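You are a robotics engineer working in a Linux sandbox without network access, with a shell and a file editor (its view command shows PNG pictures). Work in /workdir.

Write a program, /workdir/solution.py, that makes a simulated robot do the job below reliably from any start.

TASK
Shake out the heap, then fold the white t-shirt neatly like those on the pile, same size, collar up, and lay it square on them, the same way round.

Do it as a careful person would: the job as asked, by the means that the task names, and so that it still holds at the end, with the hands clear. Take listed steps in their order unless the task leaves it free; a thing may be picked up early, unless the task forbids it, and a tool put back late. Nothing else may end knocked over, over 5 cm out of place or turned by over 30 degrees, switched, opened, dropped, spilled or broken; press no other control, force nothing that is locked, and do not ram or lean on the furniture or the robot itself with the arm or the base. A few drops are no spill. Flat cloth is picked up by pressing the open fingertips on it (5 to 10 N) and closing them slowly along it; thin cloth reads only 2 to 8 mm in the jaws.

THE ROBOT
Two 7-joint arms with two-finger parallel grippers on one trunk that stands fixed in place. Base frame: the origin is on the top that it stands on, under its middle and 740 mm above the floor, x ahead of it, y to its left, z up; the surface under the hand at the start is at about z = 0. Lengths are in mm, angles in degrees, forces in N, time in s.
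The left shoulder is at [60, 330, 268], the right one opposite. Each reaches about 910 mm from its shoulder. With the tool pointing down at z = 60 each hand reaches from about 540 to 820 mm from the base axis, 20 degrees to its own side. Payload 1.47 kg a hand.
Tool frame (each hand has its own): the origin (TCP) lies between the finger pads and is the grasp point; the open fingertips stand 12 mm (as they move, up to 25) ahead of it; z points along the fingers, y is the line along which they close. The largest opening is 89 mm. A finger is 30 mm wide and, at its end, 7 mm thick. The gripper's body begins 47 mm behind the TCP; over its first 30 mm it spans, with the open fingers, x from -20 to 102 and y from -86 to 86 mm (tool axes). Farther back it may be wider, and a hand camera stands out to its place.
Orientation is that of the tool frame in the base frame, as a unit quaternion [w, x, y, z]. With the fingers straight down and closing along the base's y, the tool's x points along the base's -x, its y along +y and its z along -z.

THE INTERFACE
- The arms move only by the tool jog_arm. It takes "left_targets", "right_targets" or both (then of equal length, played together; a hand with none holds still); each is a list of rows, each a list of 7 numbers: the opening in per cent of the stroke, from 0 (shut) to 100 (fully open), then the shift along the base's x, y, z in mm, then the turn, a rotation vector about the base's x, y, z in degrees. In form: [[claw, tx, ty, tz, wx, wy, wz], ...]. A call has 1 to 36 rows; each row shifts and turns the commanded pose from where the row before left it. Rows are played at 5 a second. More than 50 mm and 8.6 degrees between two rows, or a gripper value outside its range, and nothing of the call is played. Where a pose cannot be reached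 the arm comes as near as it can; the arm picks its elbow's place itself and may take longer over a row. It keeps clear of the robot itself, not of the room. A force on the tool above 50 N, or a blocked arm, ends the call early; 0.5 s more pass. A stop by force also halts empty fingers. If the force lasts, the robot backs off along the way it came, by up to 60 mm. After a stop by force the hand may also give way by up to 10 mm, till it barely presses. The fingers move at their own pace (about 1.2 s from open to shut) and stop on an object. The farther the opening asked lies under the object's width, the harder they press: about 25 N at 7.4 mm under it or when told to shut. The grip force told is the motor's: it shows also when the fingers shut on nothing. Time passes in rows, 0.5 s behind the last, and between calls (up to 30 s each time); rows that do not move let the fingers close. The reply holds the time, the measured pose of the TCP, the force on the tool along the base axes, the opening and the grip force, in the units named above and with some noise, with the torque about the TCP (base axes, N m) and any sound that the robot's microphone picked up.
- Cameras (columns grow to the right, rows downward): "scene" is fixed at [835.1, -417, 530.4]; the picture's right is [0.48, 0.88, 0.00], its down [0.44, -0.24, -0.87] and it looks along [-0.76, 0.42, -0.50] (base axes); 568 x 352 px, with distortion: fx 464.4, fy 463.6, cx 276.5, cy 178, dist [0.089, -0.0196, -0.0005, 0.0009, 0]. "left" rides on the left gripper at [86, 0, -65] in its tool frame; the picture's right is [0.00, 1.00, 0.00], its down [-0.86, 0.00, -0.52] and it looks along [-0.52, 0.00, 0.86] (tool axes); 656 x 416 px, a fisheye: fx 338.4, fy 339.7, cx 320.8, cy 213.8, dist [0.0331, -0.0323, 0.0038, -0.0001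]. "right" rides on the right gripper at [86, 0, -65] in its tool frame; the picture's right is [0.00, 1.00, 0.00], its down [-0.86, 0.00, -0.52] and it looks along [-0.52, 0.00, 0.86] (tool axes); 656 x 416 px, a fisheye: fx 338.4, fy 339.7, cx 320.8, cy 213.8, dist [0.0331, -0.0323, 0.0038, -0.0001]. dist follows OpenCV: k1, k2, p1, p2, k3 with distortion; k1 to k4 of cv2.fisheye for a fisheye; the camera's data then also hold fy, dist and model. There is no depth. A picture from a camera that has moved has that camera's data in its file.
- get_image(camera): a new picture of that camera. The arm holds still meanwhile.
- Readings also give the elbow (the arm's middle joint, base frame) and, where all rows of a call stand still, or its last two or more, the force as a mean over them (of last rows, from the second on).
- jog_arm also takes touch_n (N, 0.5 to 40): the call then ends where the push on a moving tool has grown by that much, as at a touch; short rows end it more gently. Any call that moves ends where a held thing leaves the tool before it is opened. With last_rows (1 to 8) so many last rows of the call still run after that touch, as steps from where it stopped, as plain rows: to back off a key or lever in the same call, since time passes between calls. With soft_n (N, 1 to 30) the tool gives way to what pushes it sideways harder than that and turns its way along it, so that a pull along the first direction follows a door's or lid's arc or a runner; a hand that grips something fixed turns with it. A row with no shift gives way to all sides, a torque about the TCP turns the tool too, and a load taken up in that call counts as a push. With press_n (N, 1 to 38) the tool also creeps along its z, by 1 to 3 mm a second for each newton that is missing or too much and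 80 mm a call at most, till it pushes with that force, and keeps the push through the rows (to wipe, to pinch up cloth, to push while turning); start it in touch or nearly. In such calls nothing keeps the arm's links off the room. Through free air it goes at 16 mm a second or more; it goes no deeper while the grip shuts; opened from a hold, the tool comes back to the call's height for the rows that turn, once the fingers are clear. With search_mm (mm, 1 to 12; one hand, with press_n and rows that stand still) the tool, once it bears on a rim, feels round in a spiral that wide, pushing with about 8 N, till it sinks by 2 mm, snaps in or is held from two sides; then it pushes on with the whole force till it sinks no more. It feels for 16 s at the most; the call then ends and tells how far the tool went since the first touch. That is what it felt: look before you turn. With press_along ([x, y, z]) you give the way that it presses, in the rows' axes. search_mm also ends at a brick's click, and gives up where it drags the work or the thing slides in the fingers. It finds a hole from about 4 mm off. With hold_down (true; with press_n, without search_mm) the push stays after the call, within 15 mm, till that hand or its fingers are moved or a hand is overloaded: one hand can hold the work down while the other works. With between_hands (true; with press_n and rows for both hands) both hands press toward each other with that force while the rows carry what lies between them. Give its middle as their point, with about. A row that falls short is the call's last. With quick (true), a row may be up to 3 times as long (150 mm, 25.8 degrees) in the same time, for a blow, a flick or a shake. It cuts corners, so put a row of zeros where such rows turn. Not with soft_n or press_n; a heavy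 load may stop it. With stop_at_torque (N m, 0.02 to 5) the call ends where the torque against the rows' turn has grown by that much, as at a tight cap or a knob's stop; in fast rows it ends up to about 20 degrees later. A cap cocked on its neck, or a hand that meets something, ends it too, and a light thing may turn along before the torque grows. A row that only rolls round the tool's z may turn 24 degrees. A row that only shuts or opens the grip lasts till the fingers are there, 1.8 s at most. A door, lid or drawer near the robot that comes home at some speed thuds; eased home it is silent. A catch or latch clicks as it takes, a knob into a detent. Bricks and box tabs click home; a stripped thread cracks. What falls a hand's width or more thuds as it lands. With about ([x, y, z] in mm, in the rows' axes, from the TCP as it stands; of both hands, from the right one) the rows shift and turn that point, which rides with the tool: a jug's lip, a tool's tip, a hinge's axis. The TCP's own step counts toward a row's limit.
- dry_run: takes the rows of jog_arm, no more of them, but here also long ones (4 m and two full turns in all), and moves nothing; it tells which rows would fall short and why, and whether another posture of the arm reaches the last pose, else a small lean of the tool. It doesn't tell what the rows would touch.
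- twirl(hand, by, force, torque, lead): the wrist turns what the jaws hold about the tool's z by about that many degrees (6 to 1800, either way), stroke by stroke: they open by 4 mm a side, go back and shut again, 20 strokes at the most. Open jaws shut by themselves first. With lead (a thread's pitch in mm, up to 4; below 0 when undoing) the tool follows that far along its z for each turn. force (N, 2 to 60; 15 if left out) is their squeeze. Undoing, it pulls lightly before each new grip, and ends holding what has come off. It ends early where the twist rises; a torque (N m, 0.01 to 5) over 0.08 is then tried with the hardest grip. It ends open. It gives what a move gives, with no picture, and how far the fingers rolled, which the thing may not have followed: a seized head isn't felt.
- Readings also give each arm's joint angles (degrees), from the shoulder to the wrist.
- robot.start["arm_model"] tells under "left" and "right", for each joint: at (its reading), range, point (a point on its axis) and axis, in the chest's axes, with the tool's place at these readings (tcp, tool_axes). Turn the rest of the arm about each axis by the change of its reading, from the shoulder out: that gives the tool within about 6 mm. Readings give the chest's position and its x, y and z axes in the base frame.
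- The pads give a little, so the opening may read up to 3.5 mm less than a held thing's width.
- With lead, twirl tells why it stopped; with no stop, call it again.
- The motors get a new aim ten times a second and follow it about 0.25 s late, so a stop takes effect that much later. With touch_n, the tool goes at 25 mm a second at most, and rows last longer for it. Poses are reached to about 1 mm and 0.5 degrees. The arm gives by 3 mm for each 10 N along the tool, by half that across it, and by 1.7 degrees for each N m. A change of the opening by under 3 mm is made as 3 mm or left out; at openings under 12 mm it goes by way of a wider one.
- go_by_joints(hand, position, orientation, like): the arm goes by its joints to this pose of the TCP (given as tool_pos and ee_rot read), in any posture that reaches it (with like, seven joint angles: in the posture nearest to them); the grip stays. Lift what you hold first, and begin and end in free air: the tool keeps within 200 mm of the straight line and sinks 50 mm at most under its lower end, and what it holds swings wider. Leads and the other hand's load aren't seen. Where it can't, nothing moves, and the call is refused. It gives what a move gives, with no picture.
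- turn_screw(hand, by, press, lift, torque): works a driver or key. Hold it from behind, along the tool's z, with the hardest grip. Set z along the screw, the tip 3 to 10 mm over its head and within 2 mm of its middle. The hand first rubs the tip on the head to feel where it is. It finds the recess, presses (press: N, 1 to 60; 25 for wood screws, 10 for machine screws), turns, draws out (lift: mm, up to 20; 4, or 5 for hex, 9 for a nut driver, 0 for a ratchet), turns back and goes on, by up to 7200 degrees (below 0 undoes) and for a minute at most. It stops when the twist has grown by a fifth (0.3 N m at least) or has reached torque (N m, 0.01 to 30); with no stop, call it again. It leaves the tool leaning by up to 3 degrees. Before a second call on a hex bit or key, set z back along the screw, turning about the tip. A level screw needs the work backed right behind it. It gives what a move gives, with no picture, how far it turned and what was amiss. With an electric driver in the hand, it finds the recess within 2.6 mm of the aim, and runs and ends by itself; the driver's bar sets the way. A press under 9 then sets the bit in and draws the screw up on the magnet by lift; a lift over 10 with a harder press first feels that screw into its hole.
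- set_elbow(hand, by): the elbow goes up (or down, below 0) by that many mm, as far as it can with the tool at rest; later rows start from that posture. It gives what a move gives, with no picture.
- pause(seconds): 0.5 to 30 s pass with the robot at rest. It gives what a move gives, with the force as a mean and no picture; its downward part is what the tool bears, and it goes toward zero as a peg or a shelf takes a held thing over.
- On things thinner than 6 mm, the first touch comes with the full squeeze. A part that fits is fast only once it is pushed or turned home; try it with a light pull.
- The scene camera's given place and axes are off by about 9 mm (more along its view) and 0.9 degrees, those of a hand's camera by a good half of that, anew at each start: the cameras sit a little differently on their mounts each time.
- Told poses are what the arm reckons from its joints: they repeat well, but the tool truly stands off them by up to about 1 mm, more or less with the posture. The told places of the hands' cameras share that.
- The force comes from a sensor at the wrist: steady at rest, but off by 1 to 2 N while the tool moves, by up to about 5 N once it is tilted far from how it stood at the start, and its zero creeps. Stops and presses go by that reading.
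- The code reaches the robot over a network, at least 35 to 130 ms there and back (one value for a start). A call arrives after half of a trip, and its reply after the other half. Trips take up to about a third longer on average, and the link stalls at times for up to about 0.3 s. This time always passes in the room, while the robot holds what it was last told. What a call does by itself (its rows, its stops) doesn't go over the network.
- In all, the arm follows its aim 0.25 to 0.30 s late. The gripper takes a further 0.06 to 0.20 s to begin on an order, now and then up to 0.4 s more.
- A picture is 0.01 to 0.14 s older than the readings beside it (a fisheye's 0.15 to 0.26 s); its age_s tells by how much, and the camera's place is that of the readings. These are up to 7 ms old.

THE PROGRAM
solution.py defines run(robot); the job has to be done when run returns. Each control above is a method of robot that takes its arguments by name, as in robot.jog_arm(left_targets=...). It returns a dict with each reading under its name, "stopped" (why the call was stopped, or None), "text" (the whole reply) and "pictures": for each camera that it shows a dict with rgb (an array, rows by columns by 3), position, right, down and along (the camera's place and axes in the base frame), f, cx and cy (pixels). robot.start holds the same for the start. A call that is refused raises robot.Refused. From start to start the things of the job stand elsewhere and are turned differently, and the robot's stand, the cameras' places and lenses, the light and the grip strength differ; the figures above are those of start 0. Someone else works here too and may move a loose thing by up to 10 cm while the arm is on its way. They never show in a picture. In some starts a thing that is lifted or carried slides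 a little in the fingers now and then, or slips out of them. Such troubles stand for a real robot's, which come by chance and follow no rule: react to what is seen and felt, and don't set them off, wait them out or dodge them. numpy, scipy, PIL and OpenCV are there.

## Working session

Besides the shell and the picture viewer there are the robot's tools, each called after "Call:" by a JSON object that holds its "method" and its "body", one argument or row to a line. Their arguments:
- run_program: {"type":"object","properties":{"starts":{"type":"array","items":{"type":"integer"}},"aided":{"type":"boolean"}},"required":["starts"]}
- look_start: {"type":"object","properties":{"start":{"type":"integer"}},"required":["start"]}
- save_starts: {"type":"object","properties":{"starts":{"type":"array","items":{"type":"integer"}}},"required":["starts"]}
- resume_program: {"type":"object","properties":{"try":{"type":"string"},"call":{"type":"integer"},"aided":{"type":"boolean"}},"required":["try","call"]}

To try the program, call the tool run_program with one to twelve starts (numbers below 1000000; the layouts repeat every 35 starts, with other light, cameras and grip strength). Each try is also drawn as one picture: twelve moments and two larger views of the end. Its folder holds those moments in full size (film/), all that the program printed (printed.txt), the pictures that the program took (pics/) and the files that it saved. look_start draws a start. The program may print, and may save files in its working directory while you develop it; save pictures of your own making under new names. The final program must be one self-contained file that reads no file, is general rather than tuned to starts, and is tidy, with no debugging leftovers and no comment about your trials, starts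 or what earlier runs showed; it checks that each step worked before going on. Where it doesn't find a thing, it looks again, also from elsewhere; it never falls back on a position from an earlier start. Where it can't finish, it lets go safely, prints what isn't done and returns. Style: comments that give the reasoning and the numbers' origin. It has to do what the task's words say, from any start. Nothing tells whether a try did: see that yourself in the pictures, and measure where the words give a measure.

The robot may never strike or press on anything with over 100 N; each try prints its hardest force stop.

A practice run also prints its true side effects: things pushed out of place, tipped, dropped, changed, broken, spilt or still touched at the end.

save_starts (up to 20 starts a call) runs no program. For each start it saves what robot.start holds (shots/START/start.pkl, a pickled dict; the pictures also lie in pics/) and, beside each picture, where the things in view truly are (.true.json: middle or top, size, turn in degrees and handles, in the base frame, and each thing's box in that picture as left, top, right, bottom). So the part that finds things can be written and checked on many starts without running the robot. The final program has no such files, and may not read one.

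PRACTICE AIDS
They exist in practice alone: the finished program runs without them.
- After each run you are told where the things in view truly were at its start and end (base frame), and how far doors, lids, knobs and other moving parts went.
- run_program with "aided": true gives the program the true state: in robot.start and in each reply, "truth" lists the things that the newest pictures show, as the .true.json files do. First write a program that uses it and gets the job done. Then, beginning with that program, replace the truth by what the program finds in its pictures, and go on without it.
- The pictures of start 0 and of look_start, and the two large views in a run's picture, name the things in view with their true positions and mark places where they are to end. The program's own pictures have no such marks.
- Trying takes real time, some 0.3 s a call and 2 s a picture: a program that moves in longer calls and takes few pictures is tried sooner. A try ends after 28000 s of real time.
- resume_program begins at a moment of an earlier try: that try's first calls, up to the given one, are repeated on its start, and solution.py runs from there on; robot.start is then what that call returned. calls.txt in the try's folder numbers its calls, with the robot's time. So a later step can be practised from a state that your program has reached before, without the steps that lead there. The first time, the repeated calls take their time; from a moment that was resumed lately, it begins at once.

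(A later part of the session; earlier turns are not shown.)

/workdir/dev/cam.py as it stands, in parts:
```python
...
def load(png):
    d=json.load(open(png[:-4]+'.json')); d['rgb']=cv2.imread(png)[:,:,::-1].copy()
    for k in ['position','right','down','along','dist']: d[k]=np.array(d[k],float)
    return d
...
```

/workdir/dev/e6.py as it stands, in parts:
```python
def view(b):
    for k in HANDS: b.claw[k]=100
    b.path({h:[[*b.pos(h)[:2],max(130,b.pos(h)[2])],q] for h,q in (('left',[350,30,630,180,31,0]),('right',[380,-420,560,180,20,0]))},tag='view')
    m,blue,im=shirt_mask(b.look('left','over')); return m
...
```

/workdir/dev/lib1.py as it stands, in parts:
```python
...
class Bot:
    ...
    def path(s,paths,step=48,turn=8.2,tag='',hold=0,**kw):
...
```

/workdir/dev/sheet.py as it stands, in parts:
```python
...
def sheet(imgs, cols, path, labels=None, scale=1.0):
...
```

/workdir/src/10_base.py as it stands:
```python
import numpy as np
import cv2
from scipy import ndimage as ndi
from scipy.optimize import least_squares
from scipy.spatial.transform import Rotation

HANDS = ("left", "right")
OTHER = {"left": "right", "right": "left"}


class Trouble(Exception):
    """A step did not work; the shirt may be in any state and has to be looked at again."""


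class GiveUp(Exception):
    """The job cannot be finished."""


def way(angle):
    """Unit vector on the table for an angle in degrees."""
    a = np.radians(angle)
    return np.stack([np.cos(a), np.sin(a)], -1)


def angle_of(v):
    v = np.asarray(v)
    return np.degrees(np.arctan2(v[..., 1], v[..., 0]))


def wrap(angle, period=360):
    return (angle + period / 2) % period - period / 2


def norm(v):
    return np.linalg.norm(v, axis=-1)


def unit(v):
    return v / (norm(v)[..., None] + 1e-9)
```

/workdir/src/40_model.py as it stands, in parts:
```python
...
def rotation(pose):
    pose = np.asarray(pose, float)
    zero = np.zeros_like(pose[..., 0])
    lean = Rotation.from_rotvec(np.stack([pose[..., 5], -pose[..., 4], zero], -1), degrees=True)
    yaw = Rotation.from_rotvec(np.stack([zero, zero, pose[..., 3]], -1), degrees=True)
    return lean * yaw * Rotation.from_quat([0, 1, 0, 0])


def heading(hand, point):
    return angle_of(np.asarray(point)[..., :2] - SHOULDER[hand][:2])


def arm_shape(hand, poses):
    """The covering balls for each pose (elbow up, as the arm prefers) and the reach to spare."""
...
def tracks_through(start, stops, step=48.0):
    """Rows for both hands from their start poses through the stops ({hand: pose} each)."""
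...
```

View /workdir/out/a.png

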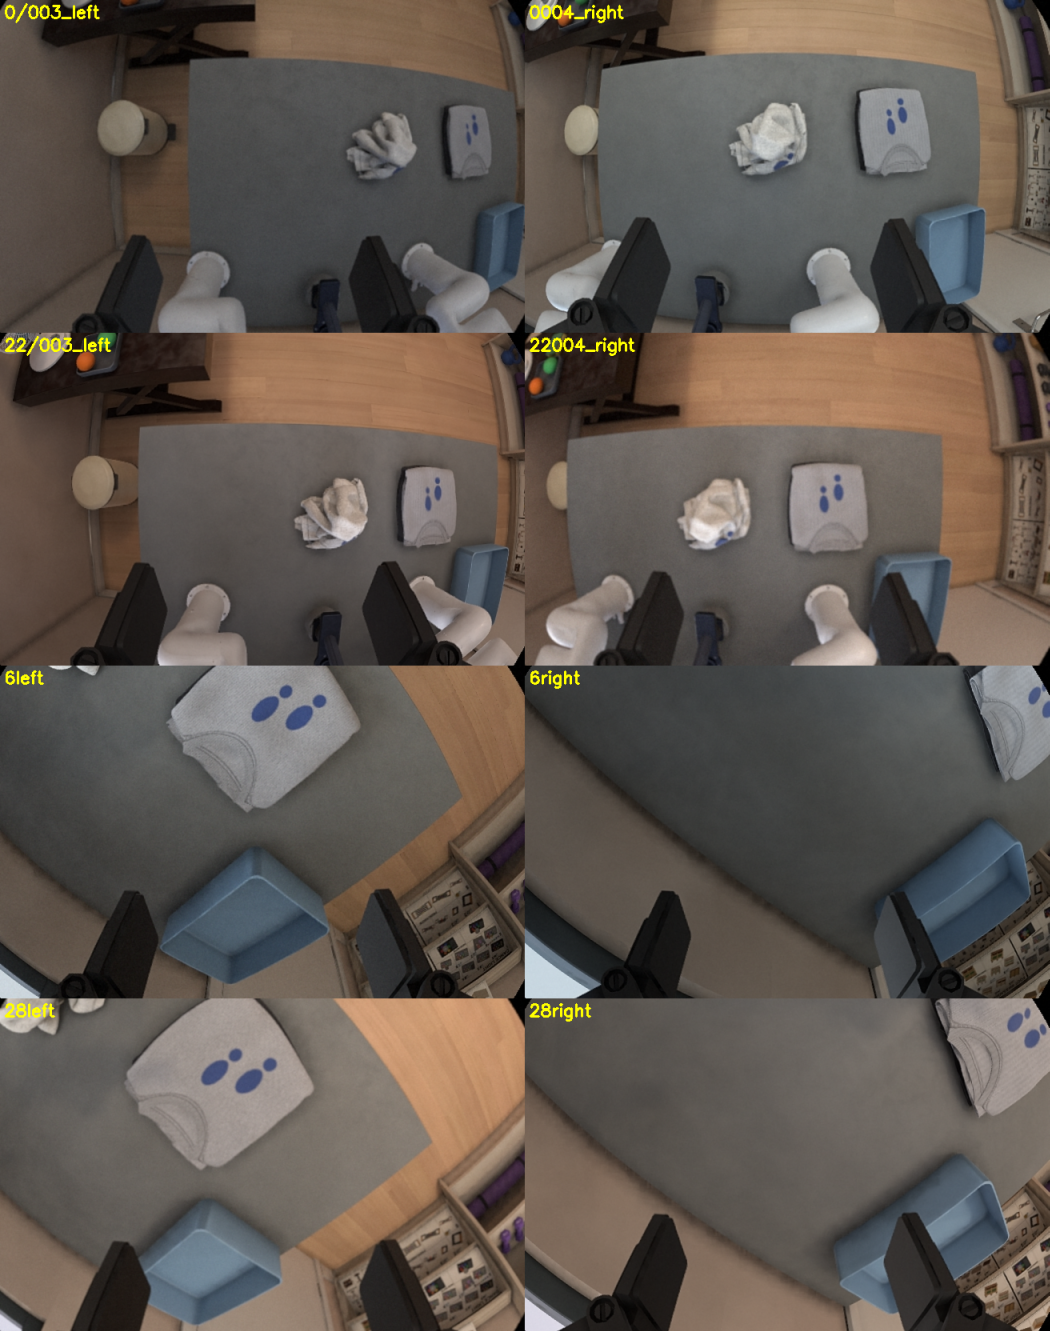

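```bash
cd /workdir && cat > src/50_arms.py <<'E'


# ---------------------------------------------------------------- moving
VIEW = {"left": np.array([340.0, 190, 630, 180, 28, 0]), "right": np.array([340.0, -190, 630, 180, 28, 0])}
STILL = [0.0] * 6
SAFE_GAP = 5.0      # the balls are fuller than the links, so a small gap between them will do


class Arms:
    """Plays planned poses as rows and keeps the newest readings."""

    def __init__(self, robot):
        self.robot = robot
        self.reading = dict(robot.start)
        self.claw = {hand: 100.0 for hand in HANDS}

    def call(self, control, **arguments):
        reply = getattr(self.robot, control)(**arguments)
        self.reading.update(reply)
        return reply

    def pose(self, hand):
        place = np.array(self.reading[hand + "_tool_pos"], float)
        turned = Rotation.from_quat(np.roll(self.reading[hand + "_ee_rot"], -1))
        tool = turned.apply([0, 0, 1])
        lean = unit(tool[:2]) * np.degrees(np.arccos(np.clip(-tool[2], -1, 1)))
        upright = rotation([0, 0, 0, 0, *lean]).inv() * turned
        middle = heading(hand, place) + 180
        yaw = -angle_of(upright.apply([1, 0, 0]))
        return np.array([*place, middle + wrap(yaw - middle), *lean])

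    def poses(self):
        return {hand: self.pose(hand) for hand in HANDS}

    def force(self, hand):
        return np.array(self.reading[hand + "_contact_force"], float)

    def width(self, hand):
        return self.reading[hand + "_width"]

    def jog(self, steps, **options):
        """Plays {hand: rows without the claw}; tells whether all of them ran."""
        for first in range(0, len(next(iter(steps.values()))), 36):
            targets = {hand + "_targets": [[float(k) for k in (self.claw[hand], *row)]
                                           for row in rows[first:first + 36]]
                       for hand, rows in steps.items()}
            reply = self.call("jog_arm", **targets, **options)
            if reply["stopped"] or "out of reach" in reply["text"]:
                return False
        return True

    def move(self, stops, step=48.0, **options):
        tracks = tracks_through(self.poses(), stops, step)
        steps = {}
        for hand, track in tracks.items():
            if len(track) > 1:
                turns = rotation(track[1:]) * rotation(track[:-1]).inv()
                steps[hand] = np.hstack([np.diff(track[:, :3], axis=0), turns.as_rotvec(degrees=True)])
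        return self.jog(steps, **options)

    def set_claws(self, hands, claw, **options):
        for hand in hands:
            self.claw[hand] = claw
        return self.jog({hand: [STILL] for hand in hands}, **options)

    def picture(self, hand):
        return self.call("get_image", camera=hand)["pictures"][hand]

    def take_view_posture(self):
        """The arms start with the last joint at its end; this puts it in mid range."""
        for order in (HANDS, HANDS[::-1]):
            try:
                for hand in order:
                    orientation = np.roll(rotation(VIEW[hand]).as_quat(), 1)
                    self.call("go_by_joints", hand=hand, position=VIEW[hand][:3].tolist(),
                              orientation=orientation.tolist(), like=[0, 0, 0, 90, 0, 60, 0])
                return
            except self.robot.Refused:
                continue
        raise GiveUp("the arms cannot be raised for a look at the table")
E
cat > dev/logp.py <<'E'


# ---- development only: log of calls with truth
import time as _time, pickle as _pickle
_T0 = _time.time(); _LOG = open('log.txt', 'w'); TRUTH = {}; _N = [0]; _SAVED = []
def _i(v): return str([round(float(x)) for x in np.ravel(v)]).replace(' ', '')
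def say(*a): print(*[_i(x) if isinstance(x, np.ndarray) else (round(x, 2) if isinstance(x, float) else x) for x in a], file=_LOG, flush=True)
def _truth(r):
    for t in r.get('truth', []): TRUTH[t['name'].split()[-2] if 'shirt' in t['name'] else t['name']] = t
_call = Arms.call
def _logged(self, control, **k):
    import inspect
    if not _N[0]: _truth(self.robot.start)
    who = [f.function for f in inspect.stack()[1:7] if f.function not in ('jog', 'move', 'call', 'set_claws', 'picture', 'run', '<module>')][:2]
    try: r = _call(self, control, **k)
    except Exception as e:
        say('REFUSED', control, who, str(e)[:300]); raise
    _N[0] += 1; _truth(r); R = self.reading
    if control == 'get_image':
        W = TRUTH.get('white')
        say(f"{_N[0]} t={R['time']:.0f} pic {k['camera']}", *(['own', _i(W['own_corners'][0]), _i(W['own_corners'][1]), _i(W['own_corners'][2]), _i(W['own_corners'][3]), 'neck', _i(W['neck']), 'top', W['top_z']] if W and 'own_corners' in W else []))
        _SAVED.append(dict(n=_N[0], cam=k['camera'], truth=dict(TRUTH), poses=self.poses()))
        _pickle.dump(_SAVED, open('looks.pkl', 'wb'))
    else:
        say(f"{_N[0]} [{_time.time()-_T0:.0f}] t={R['time']:.0f} {'<'.join(who)}", *[f"{h[0].upper()}{_i(self.pose(h))} w{R[h+'_width']} F{_i(R[h+'_contact_force'])}" for h in HANDS], r['stopped'] or '', *[l[:80] for l in r['text'].split('\n') if 'out of reach' in l])
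    return r
Arms.call = _logged
E
cat > dev/e10.py <<'E'
def run(robot):
    a=Arms(robot); a.take_view_posture()
    for h in HANDS: a.picture(h)
    pile=np.array(TRUTH['grey']['centre']) if 'centre' in TRUTH['grey'] else None
    for L,R in (([340,170,430,130,10,0],[340,-170,430,130,10,0]),([340,170,430,230,10,0],[340,-170,430,230,10,0]),([380,170,300,180,30,0],[380,-170,300,180,30,0])):
        a.move([{'left':np.array(L,float),'right':np.array(R,float)}])
        for h in HANDS: a.picture(h)
    say(TRUTH)
E
cat src/10_base.py src/40_model.py src/50_arms.py dev/logp.py dev/e10.py > solution.py; python3 -c "
import solution as s, pickle, numpy as np
class R: start=pickle.load(open('shots/0/start.pkl','rb'))
a=s.Arms(R)
for p in ([300,100,200,150,20,-10],[500,-100,200,250,-20,30]):
    a.reading['left_tool_pos']=p[:3]; a.reading['left_ee_rot']=np.roll(s.rotation(p).as_quat(),1); print(a.pose('left'))
"; rm -f log.txt
```

```text
[300.         100.         200.         150.          19.99999995
  -9.99999997]
[ 500.         -100.          200.          250.          -19.99999997
   29.99999995]
```

Call:
{"method": "run_program", "body": {
  "starts": [0,1,2,4,5,6,10,22,27,28,30,33],
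  "aided": true
}}

```text
start 0: the program ran to its end; ended at 17 s after 13 calls; force stops 0; side effects: none; picture: runs/010_start0/film.png
truly, at the start (base frame, mm): white t-shirt middle [418.0, -172.0, 37.0], its own corners (two of the hem, then the upper outer ends) [[498.0, -176.0, 1.0], [418.0, -195.0, 1.0], [400.0, -71.0, 1.0], [476.0, -243.0, 3.0]], the middle of its top edge [334.0, -112.0, 2.0], 16% lying open; folded grey t-shirt middle [448.0, -506.0, 31.0], turned 97.0 degrees; folded black t-shirt middle [446.0, -502.0, 10.0], turned 94.0 degrees
truly, at the end (base frame, mm): white t-shirt middle [418.0, -172.0, 37.0], its own corners (two of the hem, then the upper outer ends) [[498.0, -176.0, 1.0], [418.0, -195.0, 1.0], [400.0, -71.0, 1.0], [476.0, -243.0, 3.0]], the middle of its top edge [334.0, -112.0, 2.0], 16% lying open; folded grey t-shirt middle [448.0, -506.0, 31.0], turned 97.0 degrees; folded black t-shirt middle [446.0, -502.0, 10.0], turned 94.0 degrees

start 1: the program ran to its end; ended at 17 s after 13 calls; force stops 0; side effects: none; picture: runs/010_start1/film.png
truly, at the start (base frame, mm): white t-shirt middle [386.0, -70.0, 36.0], its own corners (two of the hem, then the upper outer ends) [[399.0, -139.0, 2.0], [369.0, -94.0, 2.0], [384.0, 38.0, 1.0], [463.0, -97.0, 11.0]], the middle of its top edge [393.0, -32.0, 40.0], 16% lying open; folded grey t-shirt middle [398.0, -379.0, 31.0], turned 90.0 degrees; folded black t-shirt middle [401.0, -370.0, 10.0], turned 87.0 degrees
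truly, at the end (base frame, mm): white t-shirt middle [386.0, -70.0, 36.0], its own corners (two of the hem, then the upper outer ends) [[399.0, -139.0, 2.0], [369.0, -94.0, 2.0], [384.0, 38.0, 1.0], [463.0, -97.0, 11.0]], the middle of its top edge [393.0, -32.0, 40.0], 16% lying open; folded grey t-shirt middle [398.0, -379.0, 31.0], turned 90.0 degrees; folded black t-shirt middle [401.0, -370.0, 10.0], turned 87.0 degrees

start 2: the program ran to its end; ended at 17 s after 13 calls; force stops 0; side effects: none; picture: runs/010_start2/film.png
truly, at the start (base frame, mm): white t-shirt middle [386.0, -70.0, 36.0], its own corners (two of the hem, then the upper outer ends) [[399.0, -139.0, 2.0], [369.0, -94.0, 2.0], [384.0, 38.0, 1.0], [463.0, -97.0, 11.0]], the middle of its top edge [393.0, -32.0, 40.0], 16% lying open; folded grey t-shirt middle [388.0, -466.0, 31.0], turned 97.0 degrees; folded black t-shirt middle [386.0, -462.0, 10.0], turned 94.0 degrees
truly, at the end (base frame, mm): white t-shirt middle [386.0, -70.0, 36.0], its own corners (two of the hem, then the upper outer ends) [[399.0, -139.0, 2.0], [369.0, -94.0, 2.0], [384.0, 38.0, 1.0], [463.0, -97.0, 11.0]], the middle of its top edge [393.0, -32.0, 40.0], 16% lying open; folded grey t-shirt middle [388.0, -466.0, 31.0], turned 97.0 degrees; folded black t-shirt middle [386.0, -462.0, 10.0], turned 94.0 degrees

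start 4: the program ran to its end; ended at 16 s after 13 calls; force stops 0; side effects: none; picture: runs/010_start4/film.png
truly, at the start (base frame, mm): white t-shirt middle [336.0, -170.0, 36.0], its own corners (two of the hem, then the upper outer ends) [[349.0, -239.0, 2.0], [319.0, -194.0, 2.0], [334.0, -62.0, 1.0], [413.0, -197.0, 11.0]], the middle of its top edge [343.0, -132.0, 40.0], 16% lying open; folded grey t-shirt middle [367.0, -596.0, 31.0], turned 96.0 degrees; folded black t-shirt middle [364.0, -592.0, 10.0], turned 93.0 degrees
truly, at the end (base frame, mm): white t-shirt middle [336.0, -170.0, 36.0], its own corners (two of the hem, then the upper outer ends) [[349.0, -239.0, 2.0], [319.0, -194.0, 2.0], [334.0, -62.0, 1.0], [413.0, -197.0, 11.0]], the middle of its top edge [343.0, -132.0, 40.0], 16% lying open

start 5: the program ran to its end; ended at 16 s after 13 calls; force stops 0; side effects: none; picture: runs/010_start5/film.png
truly, at the start (base frame, mm): white t-shirt middle [314.0, -150.0, 37.0], its own corners (two of the hem, then the upper outer ends) [[301.0, -81.0, 2.0], [331.0, -126.0, 2.0], [316.0, -258.0, 1.0], [237.0, -123.0, 11.0]], the middle of its top edge [307.0, -189.0, 40.0], 16% lying open; folded grey t-shirt middle [360.0, -525.0, 31.0], turned 87.0 degrees; folded black t-shirt middle [363.0, -514.0, 10.0], turned 85.0 degrees
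truly, at the end (base frame, mm): white t-shirt middle [314.0, -150.0, 37.0], its own corners (two of the hem, then the upper outer ends) [[301.0, -81.0, 2.0], [331.0, -126.0, 2.0], [316.0, -258.0, 1.0], [237.0, -123.0, 11.0]], the middle of its top edge [307.0, -189.0, 40.0], 16% lying open; folded grey t-shirt middle [360.0, -525.0, 31.0], turned 87.0 degrees

start 6: the program ran to its end; ended at 15 s after 13 calls; force stops 0; side effects: none; picture: runs/010_start6/film.png
truly, at the start (base frame, mm): white t-shirt middle [131.0, 151.0, 36.0], its own corners (two of the hem, then the upper outer ends) [[92.0, 93.0, 2.0], [103.0, 146.0, 2.0], [206.0, 229.0, 1.0], [167.0, 78.0, 11.0]], the middle of its top edge [164.0, 173.0, 40.0], 16% lying open; folded grey t-shirt middle [330.0, 410.0, 31.0], turned -139.0 degrees; folded black t-shirt middle [319.0, 404.0, 10.0], turned -142.0 degrees
truly, at the end (base frame, mm): white t-shirt middle [131.0, 151.0, 36.0], its own corners (two of the hem, then the upper outer ends) [[92.0, 93.0, 2.0], [103.0, 146.0, 2.0], [206.0, 229.0, 1.0], [167.0, 78.0, 11.0]], the middle of its top edge [164.0, 173.0, 40.0], 16% lying open; folded grey t-shirt middle [330.0, 410.0, 31.0], turned -139.0 degrees; folded black t-shirt middle [319.0, 404.0, 10.0], turned -142.0 degrees

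start 10: the program ran to its end; ended at 17 s after 13 calls; force stops 0; side effects: none; picture: runs/010_start10/film.png
truly, at the start (base frame, mm): white t-shirt middle [386.0, -20.0, 36.0], its own corners (two of the hem, then the upper outer ends) [[399.0, -89.0, 2.0], [369.0, -44.0, 2.0], [384.0, 88.0, 1.0], [463.0, -47.0, 11.0]], the middle of its top edge [393.0, 18.0, 40.0], 16% lying open; folded grey t-shirt middle [403.0, -413.0, 31.0], turned 116.0 degrees; folded black t-shirt middle [400.0, -406.0, 10.0], turned 113.0 degrees
truly, at the end (base frame, mm): white t-shirt middle [386.0, -20.0, 36.0], its own corners (two of the hem, then the upper outer ends) [[399.0, -89.0, 2.0], [369.0, -44.0, 2.0], [384.0, 88.0, 1.0], [463.0, -47.0, 11.0]], the middle of its top edge [393.0, 18.0, 40.0], 16% lying open; folded grey t-shirt middle [403.0, -413.0, 31.0], turned 116.0 degrees; folded black t-shirt middle [400.0, -406.0, 10.0], turned 113.0 degrees

start 22: the program ran to its end; ended at 17 s after 13 calls; force stops 0; side effects: none; picture: runs/010_start22/film.png
truly, at the start (base frame, mm): white t-shirt middle [318.0, -22.0, 37.0], its own corners (two of the hem, then the upper outer ends) [[398.0, -26.0, 1.0], [318.0, -45.0, 1.0], [300.0, 79.0, 1.0], [376.0, -93.0, 3.0]], the middle of its top edge [234.0, 38.0, 2.0], 16% lying open; folded grey t-shirt middle [341.0, -323.0, 31.0], turned 93.0 degrees; folded black t-shirt middle [341.0, -317.0, 10.0], turned 91.0 degrees
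truly, at the end (base frame, mm): white t-shirt middle [318.0, -22.0, 37.0], its own corners (two of the hem, then the upper outer ends) [[398.0, -26.0, 1.0], [318.0, -45.0, 1.0], [300.0, 79.0, 1.0], [376.0, -93.0, 3.0]], the middle of its top edge [234.0, 38.0, 2.0], 16% lying open; folded grey t-shirt middle [341.0, -323.0, 31.0], turned 93.0 degrees; folded black t-shirt middle [341.0, -317.0, 10.0], turned 91.0 degrees

start 27: the program ran to its end; ended at 15 s after 13 calls; force stops 0; side effects: none; picture: runs/010_start27/film.png
truly, at the start (base frame, mm): white t-shirt middle [131.0, 151.0, 36.0], its own corners (two of the hem, then the upper outer ends) [[92.0, 93.0, 2.0], [103.0, 146.0, 2.0], [206.0, 229.0, 1.0], [167.0, 78.0, 11.0]], the middle of its top edge [164.0, 173.0, 40.0], 16% lying open; folded grey t-shirt middle [329.0, 457.0, 31.0], turned -137.0 degrees; folded black t-shirt middle [320.0, 452.0, 10.0], turned -140.0 degrees
truly, at the end (base frame, mm): white t-shirt middle [131.0, 151.0, 36.0], its own corners (two of the hem, then the upper outer ends) [[92.0, 93.0, 2.0], [103.0, 146.0, 2.0], [206.0, 229.0, 1.0], [167.0, 78.0, 11.0]], the middle of its top edge [164.0, 173.0, 40.0], 16% lying open; folded grey t-shirt middle [329.0, 457.0, 31.0], turned -137.0 degrees; folded black t-shirt middle [320.0, 452.0, 10.0], turned -140.0 degrees

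start 28: the program ran to its end; ended at 15 s after 13 calls; force stops 0; side effects: none; picture: runs/010_start28/film.png
truly, at the start (base frame, mm): white t-shirt middle [131.0, 151.0, 36.0], its own corners (two of the hem, then the upper outer ends) [[92.0, 93.0, 2.0], [103.0, 146.0, 2.0], [206.0, 229.0, 1.0], [167.0, 78.0, 11.0]], the middle of its top edge [164.0, 173.0, 40.0], 16% lying open; folded grey t-shirt middle [343.0, 423.0, 31.0], turned -142.0 degrees; folded black t-shirt middle [331.0, 415.0, 10.0], turned -145.0 degrees
truly, at the end (base frame, mm): white t-shirt middle [131.0, 151.0, 36.0], its own corners (two of the hem, then the upper outer ends) [[92.0, 93.0, 2.0], [103.0, 146.0, 2.0], [206.0, 229.0, 1.0], [167.0, 78.0, 11.0]], the middle of its top edge [164.0, 173.0, 40.0], 16% lying open; folded grey t-shirt middle [343.0, 423.0, 31.0], turned -142.0 degrees; folded black t-shirt middle [331.0, 415.0, 10.0], turned -145.0 degrees

start 30: the program ran to its end; ended at 16 s after 13 calls; force stops 0; side effects: none; picture: runs/010_start30/film.png
truly, at the start (base frame, mm): white t-shirt middle [131.0, 151.0, 36.0], its own corners (two of the hem, then the upper outer ends) [[92.0, 93.0, 2.0], [103.0, 146.0, 2.0], [206.0, 229.0, 1.0], [167.0, 78.0, 11.0]], the middle of its top edge [164.0, 173.0, 40.0], 16% lying open; folded grey t-shirt middle [333.0, 437.0, 31.0], turned -135.0 degrees; folded black t-shirt middle [325.0, 432.0, 10.0], turned -138.0 degrees; washing basket middle [730.0, 316.0, 45.0], turned 149.0 degrees
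truly, at the end (base frame, mm): white t-shirt middle [131.0, 151.0, 36.0], its own corners (two of the hem, then the upper outer ends) [[92.0, 93.0, 2.0], [103.0, 146.0, 2.0], [206.0, 229.0, 1.0], [167.0, 78.0, 11.0]], the middle of its top edge [164.0, 173.0, 40.0], 16% lying open; folded grey t-shirt middle [333.0, 437.0, 31.0], turned -135.0 degrees; folded black t-shirt middle [325.0, 432.0, 10.0], turned -138.0 degrees

start 33: the program ran to its end; ended at 16 s after 13 calls; force stops 0; side effects: none; picture: runs/010_start33/film.png
truly, at the start (base frame, mm): white t-shirt middle [418.0, -172.0, 37.0], its own corners (two of the hem, then the upper outer ends) [[498.0, -176.0, 1.0], [418.0, -195.0, 1.0], [400.0, -71.0, 1.0], [476.0, -243.0, 3.0]], the middle of its top edge [334.0, -112.0, 2.0], 16% lying open; folded grey t-shirt middle [477.0, -551.0, 31.0], turned 103.0 degrees; folded black t-shirt middle [475.0, -550.0, 10.0], turned 100.0 degrees
truly, at the end (base frame, mm): white t-shirt middle [418.0, -172.0, 37.0], its own corners (two of the hem, then the upper outer ends) [[498.0, -176.0, 1.0], [418.0, -195.0, 1.0], [400.0, -71.0, 1.0], [476.0, -243.0, 3.0]], the middle of its top edge [334.0, -112.0, 2.0], 16% lying open
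```

```bash
cd /workdir && cat > src/20_vision.py <<'E'


# ---------------------------------------------------------------- pictures, as maps of the table
CELL = 2.0          # mm; about one pixel of a hand camera from the viewing height
GRID = np.stack(np.meshgrid(np.arange(-200, 1050, CELL), np.arange(-900, 900, CELL), indexing="ij"), -1)
# The table right in front of the robot, where its colour is sampled.
MIDDLE = (np.abs(GRID[..., 0] - 330) < 220) & (np.abs(GRID[..., 1]) < 380)


def sample(layer, points):
    """A map's values at points on the table."""
    at = (np.asarray(points, float) - GRID[0, 0]) / CELL
    values = ndi.map_coordinates(layer, at.reshape(-1, 2).T, output=float, order=1, mode="nearest")
    return values.reshape(at.shape[:-1])


def painted(polygon):
    """The map that is true inside a polygon."""
    layer = np.zeros(GRID.shape[:2], np.uint8)
    corners = (np.asarray(polygon) - GRID[0, 0])[:, ::-1] / CELL
    return cv2.fillPoly(layer, [np.round(16 * corners).astype(np.int32)], 1, shift=4) > 0


def depth_in(mask):
    """Signed distance (mm) from a mask's edge, positive inside."""
    inside, outside = (cv2.distanceTransform(m.astype(np.uint8), cv2.DIST_L2, 5) for m in (mask, ~mask))
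    return CELL * (inside - outside - 0.5 * np.sign(inside - outside))


def opened(mask, radius):
    """The mask without what is narrower than a disc of this radius (mm)."""
    size = 2 * int(radius / CELL) + 1
    disc = cv2.getStructuringElement(cv2.MORPH_ELLIPSE, (size, size))
    return cv2.morphologyEx(mask.astype(np.uint8), cv2.MORPH_OPEN, disc) > 0


def patches(mask, least=0.0):
    """The connected parts of at least this area (mm²), the largest first."""
    count, labels, stats, _ = cv2.connectedComponentsWithStats(mask.astype(np.uint8))
    areas = stats[1:, cv2.CC_STAT_AREA] * CELL ** 2
    return [labels == k + 1 for k in np.argsort(-areas) if areas[k] >= least]


def outline(mask):
    """Points along the outer edge of a mask."""
    edges = cv2.findContours(mask.astype(np.uint8), cv2.RETR_EXTERNAL, cv2.CHAIN_APPROX_NONE)[0]
    return max(edges, key=len)[:, 0, ::-1] * CELL + GRID[0, 0]


def hull(points):
    return cv2.convexHull(np.asarray(points, np.float32))[:, 0].astype(float)


class Frame:
    """Axes on the table: v runs along `angle`, u to the left of it."""

    def __init__(self, origin, angle):
        self.origin, self.angle = np.asarray(origin, float), float(angle)
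        self.along, self.side = way(angle), way(angle + 90)

    def at(self, u, v):
        u, v = np.broadcast_arrays(u, v)
        return self.origin + u[..., None] * self.side + v[..., None] * self.along

    def of(self, points):
        offset = np.asarray(points) - self.origin
        return offset @ self.side, offset @ self.along


class Shot:
    """A hand camera's picture. `mount` corrects the camera's told place (mm) and axes (degrees)."""

    def __init__(self, picture, poses, hand, mount):
        self.picture, self.hand = picture, hand
        self.told_axes = np.array([picture["right"], picture["down"], picture["along"]], float)
        self.place, self.axes = self.camera(mount)
        self.clear = self.unhidden(poses)

    def camera(self, mount):
        turn = Rotation.from_rotvec(mount[3:], degrees=True).as_matrix()
        return self.picture["position"] + mount[:3] @ self.told_axes, turn @ self.told_axes

    def pixels(self, points):
        """OpenCV's fisheye model."""
        p, k = self.picture, self.picture["dist"]
        local = (points - self.place) @ self.axes.T
        off_axis = norm(local[..., :2]) + 1e-9
        t = np.minimum(np.arctan2(off_axis, local[..., 2]), 1.3)
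        bent = t * np.polyval([k[3], k[2], k[1], k[0], 1], t * t)
        return local[..., :2] * (bent / off_axis)[..., None] * [p["f"], p["fy"]] + [p["cx"], p["cy"]]

    def unhidden(self, poses):
        """The pixels that show neither the lens's rim nor the robot, which is as white as the shirt."""
        p = self.picture
        rows, columns = np.indices(p["rgb"].shape[:2])
        clear = (np.hypot(columns - p["cx"], rows - p["cy"]) < p["f"]).astype(np.uint8)
        balls = [([0, 0, z], MAST_RADIUS) for z in range(0, 400, 30)]
        for hand in HANDS:
            balls += [([*SHOULDER[hand][:2], z], 60) for z in range(0, 300, 30)]
            arm = list(zip(arm_shape(hand, poses[hand][None])[0][0], BALL_RADII))
            balls += arm[:5] if hand == self.hand else arm
        tool = rotation(poses[self.hand])
        balls += [(poses[self.hand][:3] + tool.apply([0, side * (50 + 0.1 * back), 4 - back]), 17)
                  for side in (-1, 1) for back in range(0, 50, 8)]      # the open fingers
        for centre, radius in balls:
            centre = np.asarray(centre, float)
            if unit(centre - self.place) @ self.axes[2] > 0.3:
                size = p["f"] * np.arcsin(min(1, radius / norm(centre - self.place)))
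                cv2.circle(clear, self.pixels(centre).astype(int).tolist(), int(1.1 * size), 0, -1)
        return clear

    def from_above(self, height):
        """Log colour of the plane at this height, and where that plane is in view."""
        points = np.concatenate([GRID, np.full(GRID.shape[:2] + (1,), height)], -1)
        at = self.pixels(points).astype(np.float32)
        colour = cv2.remap(self.picture["rgb"], at, None, cv2.INTER_CUBIC).astype(np.float32)
        seen = cv2.remap(self.clear, at, None, cv2.INTER_NEAREST) > 0
        return np.log(cv2.GaussianBlur(colour, (0, 0), 0.7) + 4), seen


class Map:
    """A shot seen from above, its colours taken relative to the bare table's.

    That cancels exposure, colour cast and the fall of the light, which differ between cameras."""

    def __init__(self, shot, height, table=MIDDLE):
        self.shot, self.height = shot, height
        colour, self.seen = shot.from_above(height)
        x, y = (GRID[..., 0] - 350) / 400, GRID[..., 1] / 500
        terms = np.stack([np.ones_like(x), x, y, x * x, x * y, y * y], -1)
        used = (table & self.seen)[::4, ::4]
        known, values = terms[::4, ::4][used], colour[::4, ::4][used]
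        # The table is darker than the shirts, so the fit starts from the darker samples.
        level, tint = values.mean(1), values[:, 0] - values[:, 2]
        low, high = np.percentile(level, [8, 45])
        bare = (level > low) & (level < high) & (np.abs(tint - np.median(tint)) < 0.1)
        for tolerance, order in ((0.2, 1), (0.15, 3), (0.12, 3), (0.1, 6), (0.09, 6), (0.08, 6)):
            fit = np.linalg.lstsq(known[bare, :order], values[bare], rcond=None)[0]
            bare = (np.abs(values - known[:, :order] @ fit) < tolerance).all(1)
        relative = colour - terms @ fit
        self.light = relative.min(-1)                       # table 0, grey shirt 0.3, white shirt 0.7
        self.warmth = relative[..., 0] - relative[..., 2]   # print -0.9, basket -0.6, wall 0.2, floor 0.7
        self.blue = self.seen & (self.warmth < -0.3)
E
cat > dev/off.py <<'E'
import sys,glob,pickle,json,numpy as np,cv2,types,os
sys.path.insert(0,'/workdir/dev')
from cam import load; from sheet import sheet
S=types.ModuleType('S'); exec(compile(''.join(open(f).read() for f in sorted(glob.glob('/workdir/src/*.py'))),'ALL','exec'),S.__dict__)
def looks(run,mount=None):
    L=pickle.load(open(run+'/looks.pkl','rb'))
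    fs=[f for f in sorted(glob.glob(run+'/pics/*.png')) if not os.path.basename(f).startswith('000')]
    assert len(fs)>=len(L),(len(fs),len(L))
    fs=fs[-len(L):] if len(fs)>len(L) else fs
    for l,f in zip(L,fs):
        l['file']=f
        if l['cam']!='scene':
            m=l.get('mount',np.zeros(6)) if mount is None else mount[l['cam']]
            l['shot']=S.Shot(load(f),l['poses'],l['cam'],m)
    return L
def crop(im,box):
    x0,x1,y0,y1=box; g=S.GRID[0,0]
    return im[int((x0-g[0])/2):int((x1-g[0])/2),int((y0-g[1])/2):int((y1-g[1])/2)]
def colour(shot,z=0,dim=True):
    c,seen=shot.from_above(z); im=(np.exp(c)-4).clip(0,255).astype(np.uint8)[:,:,::-1].copy()
    if dim: im[~seen]//=3
    return im
def px(p): return np.round((np.asarray(p)-S.GRID[0,0])[...,::-1]/2).astype(np.int32)
def poly(im,P,c,closed=True): cv2.polylines(im,[px(P)],closed,c,1)
def dot(im,p,c,r=3): cv2.circle(im,px(p[:2]).tolist(),r,c,-1)
def cont(im,m,c): cv2.drawContours(im,cv2.findContours(m.astype(np.uint8),cv2.RETR_LIST,cv2.CHAIN_APPROX_NONE)[0],-1,c,1)
E
python3 - <<'E'
import sys; sys.path.insert(0,'dev')
from off import *
ims=[]
for s in (0,6,28):
    L=looks(f'runs/010_start{s}')
    for l in L[:2]:
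        im=colour(l['shot']); M=S.Map(l['shot'],0)
        cont(im,M.seen&(abs(M.warmth)<0.12)&(abs(M.light)<0.25),(0,255,0)); cont(im,M.blue,(0,255,255)); ims.append(im)
sheet(ims,2,'out/a.png',scale=0.7)
E
```

```text
(no output)
```

View /workdir/out/a.png

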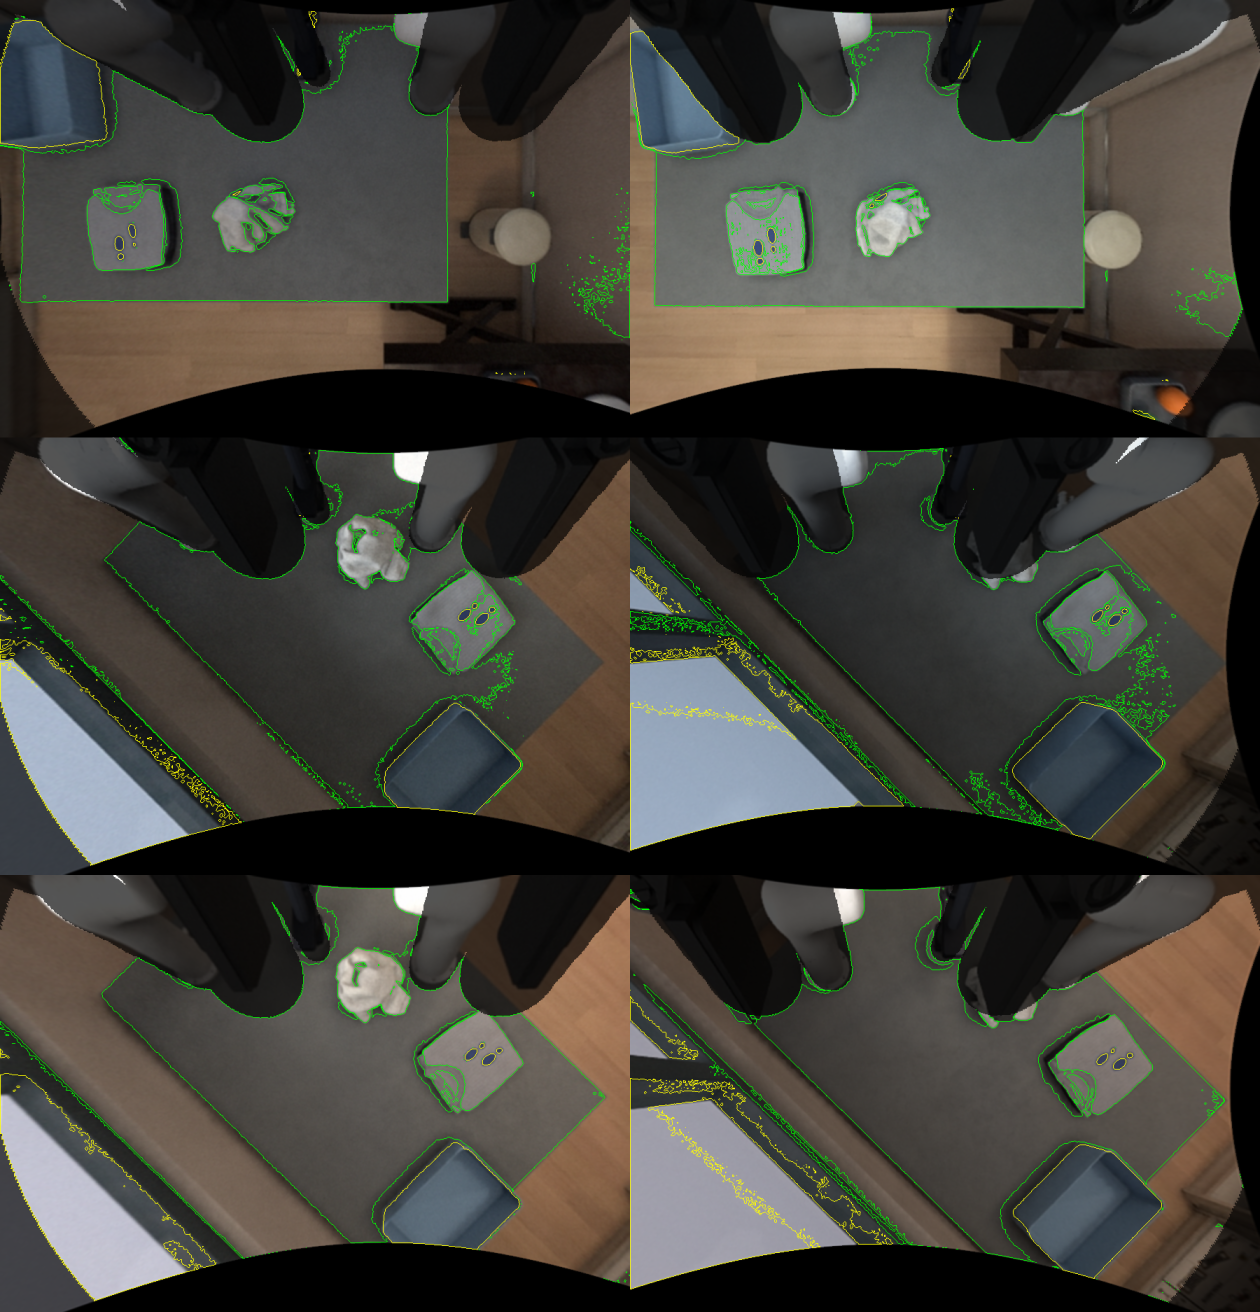

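```bash
cd /workdir && python3 - <<'E'
import sys; sys.path.insert(0,'dev')
from off import *
G=S.GRID; n=G@np.array([0.72,-0.69]); t=G@np.array([0.69,0.72])
for r in sorted(glob.glob('runs/010_start*')):
    L=looks(r); out=[]
    for l in L[:2]:
        M=S.Map(l['shot'],20); T=l['truth']; g=T['grey']; c=np.array(g['centre'][:2]); w=np.array(T['white']['centre'][:2])
        pm=(S.norm(G-c)<85)&~M.blue&M.seen; wm=(S.norm(G-w)<60)&M.seen
        s=f"pile {np.percentile(M.light[pm],[10,50,90]).round(2)} w{np.median(M.warmth[pm]):.2f} print {np.percentile(M.warmth[(S.norm(G-c)<85)],2):.2f}"
        if wm.any(): s+=f" white {np.percentile(M.light[wm],[10,50,90]).round(2)} w{np.median(M.warmth[wm]):.2f}"
        if w[0]<150:
            M=S.Map(l['shot'],0); s+=' wall '+str([round(float(np.median(M.warmth[(abs(n-k)<8)&(abs(t-100)<300)&M.seen])),2) for k in (500,540,580,620,680)])
        print(r[-7:],s)
E
```

```text
_start0 pile [0.22 0.33 0.36] w-0.06 print -0.56 white [-0.22  0.26  0.6 ] w0.04
_start0 pile [0.16 0.26 0.29] w-0.05 print -0.69 white [0.13 0.5  0.61] w0.03
_start1 pile [0.24 0.34 0.37] w-0.05 print -0.59 white [0.2  0.48 0.66] w-0.01
_start1 pile [0.2  0.3  0.33] w-0.03 print -0.68 white [0.26 0.54 0.68] w-0.00
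start10 pile [0.18 0.29 0.32] w-0.04 print -0.56 white [0.1  0.36 0.55] w-0.00
start10 pile [0.15 0.24 0.27] w-0.03 print -0.66 white [0.12 0.41 0.58] w0.00
_start2 pile [0.21 0.33 0.36] w-0.05 print -0.58 white [0.16 0.46 0.64] w-0.02
_start2 pile [0.18 0.29 0.32] w-0.04 print -0.70 white [0.16 0.49 0.66] w-0.00
start22 pile [0.25 0.35 0.39] w-0.05 print -0.63 white [-0.02  0.4   0.77] w0.08
start22 pile [0.21 0.3  0.35] w-0.04 print -0.67 white [0.31 0.48 0.72] w0.06
start27 pile [0.2  0.32 0.36] w-0.03 print -0.68 white [0.29 0.54 0.68] w0.03 wall [-0.01, 0.01, 0.18, 0.17, 0.15]
start27 pile [0.22 0.36 0.4 ] w-0.04 print -0.55 wall [-0.0, 0.01, 0.18, 0.13, 0.04]
start28 pile [0.2  0.34 0.37] w-0.02 print -0.65 white [0.34 0.55 0.7 ] w0.02 wall [-0.01, 0.17, 0.17, 0.16, 0.14]
start28 pile [0.21 0.36 0.39] w-0.03 print -0.56 wall [-0.01, -0.0, 0.17, 0.13, 0.03]
start30 pile [0.2  0.34 0.37] w-0.02 print -0.67 white [0.25 0.54 0.67] w0.04 wall [-0.01, 0.2, 0.18, 0.17, 0.14]
start30 pile [0.21 0.37 0.42] w-0.03 print -0.56 wall [-0.01, 0.08, 0.18, 0.12, -0.01]
start33 pile [0.19 0.3  0.34] w-0.05 print -0.55 white [-0.05  0.38  0.79] w0.02
start33 pile [0.14 0.24 0.27] w-0.05 print -0.67 white [0.38 0.58 0.84] w0.04
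_start4 pile [0.25 0.34 0.37] w-0.09 print -0.54 white [0.15 0.47 0.63] w-0.03
_start4 pile [0.2  0.29 0.31] w-0.08 print -0.70 white [0.2  0.52 0.6 ] w-0.04
_start5 pile [0.22 0.32 0.35] w-0.07 print -0.54 white [0.19 0.44 0.58] w-0.01
_start5 pile [0.2  0.29 0.32] w-0.06 print -0.71 white [0.26 0.52 0.66] w0.03
_start6 pile [0.24 0.31 0.42] w-0.02 print -0.68 white [0.26 0.69 0.91] w0.02 wall [-0.01, 0.18, 0.16, 0.13, 0.11]
_start6 pile [0.22 0.31 0.39] w-0.02 print -0.56 wall [0.01, 0.22, 0.17, 0.13, -0.13]
```

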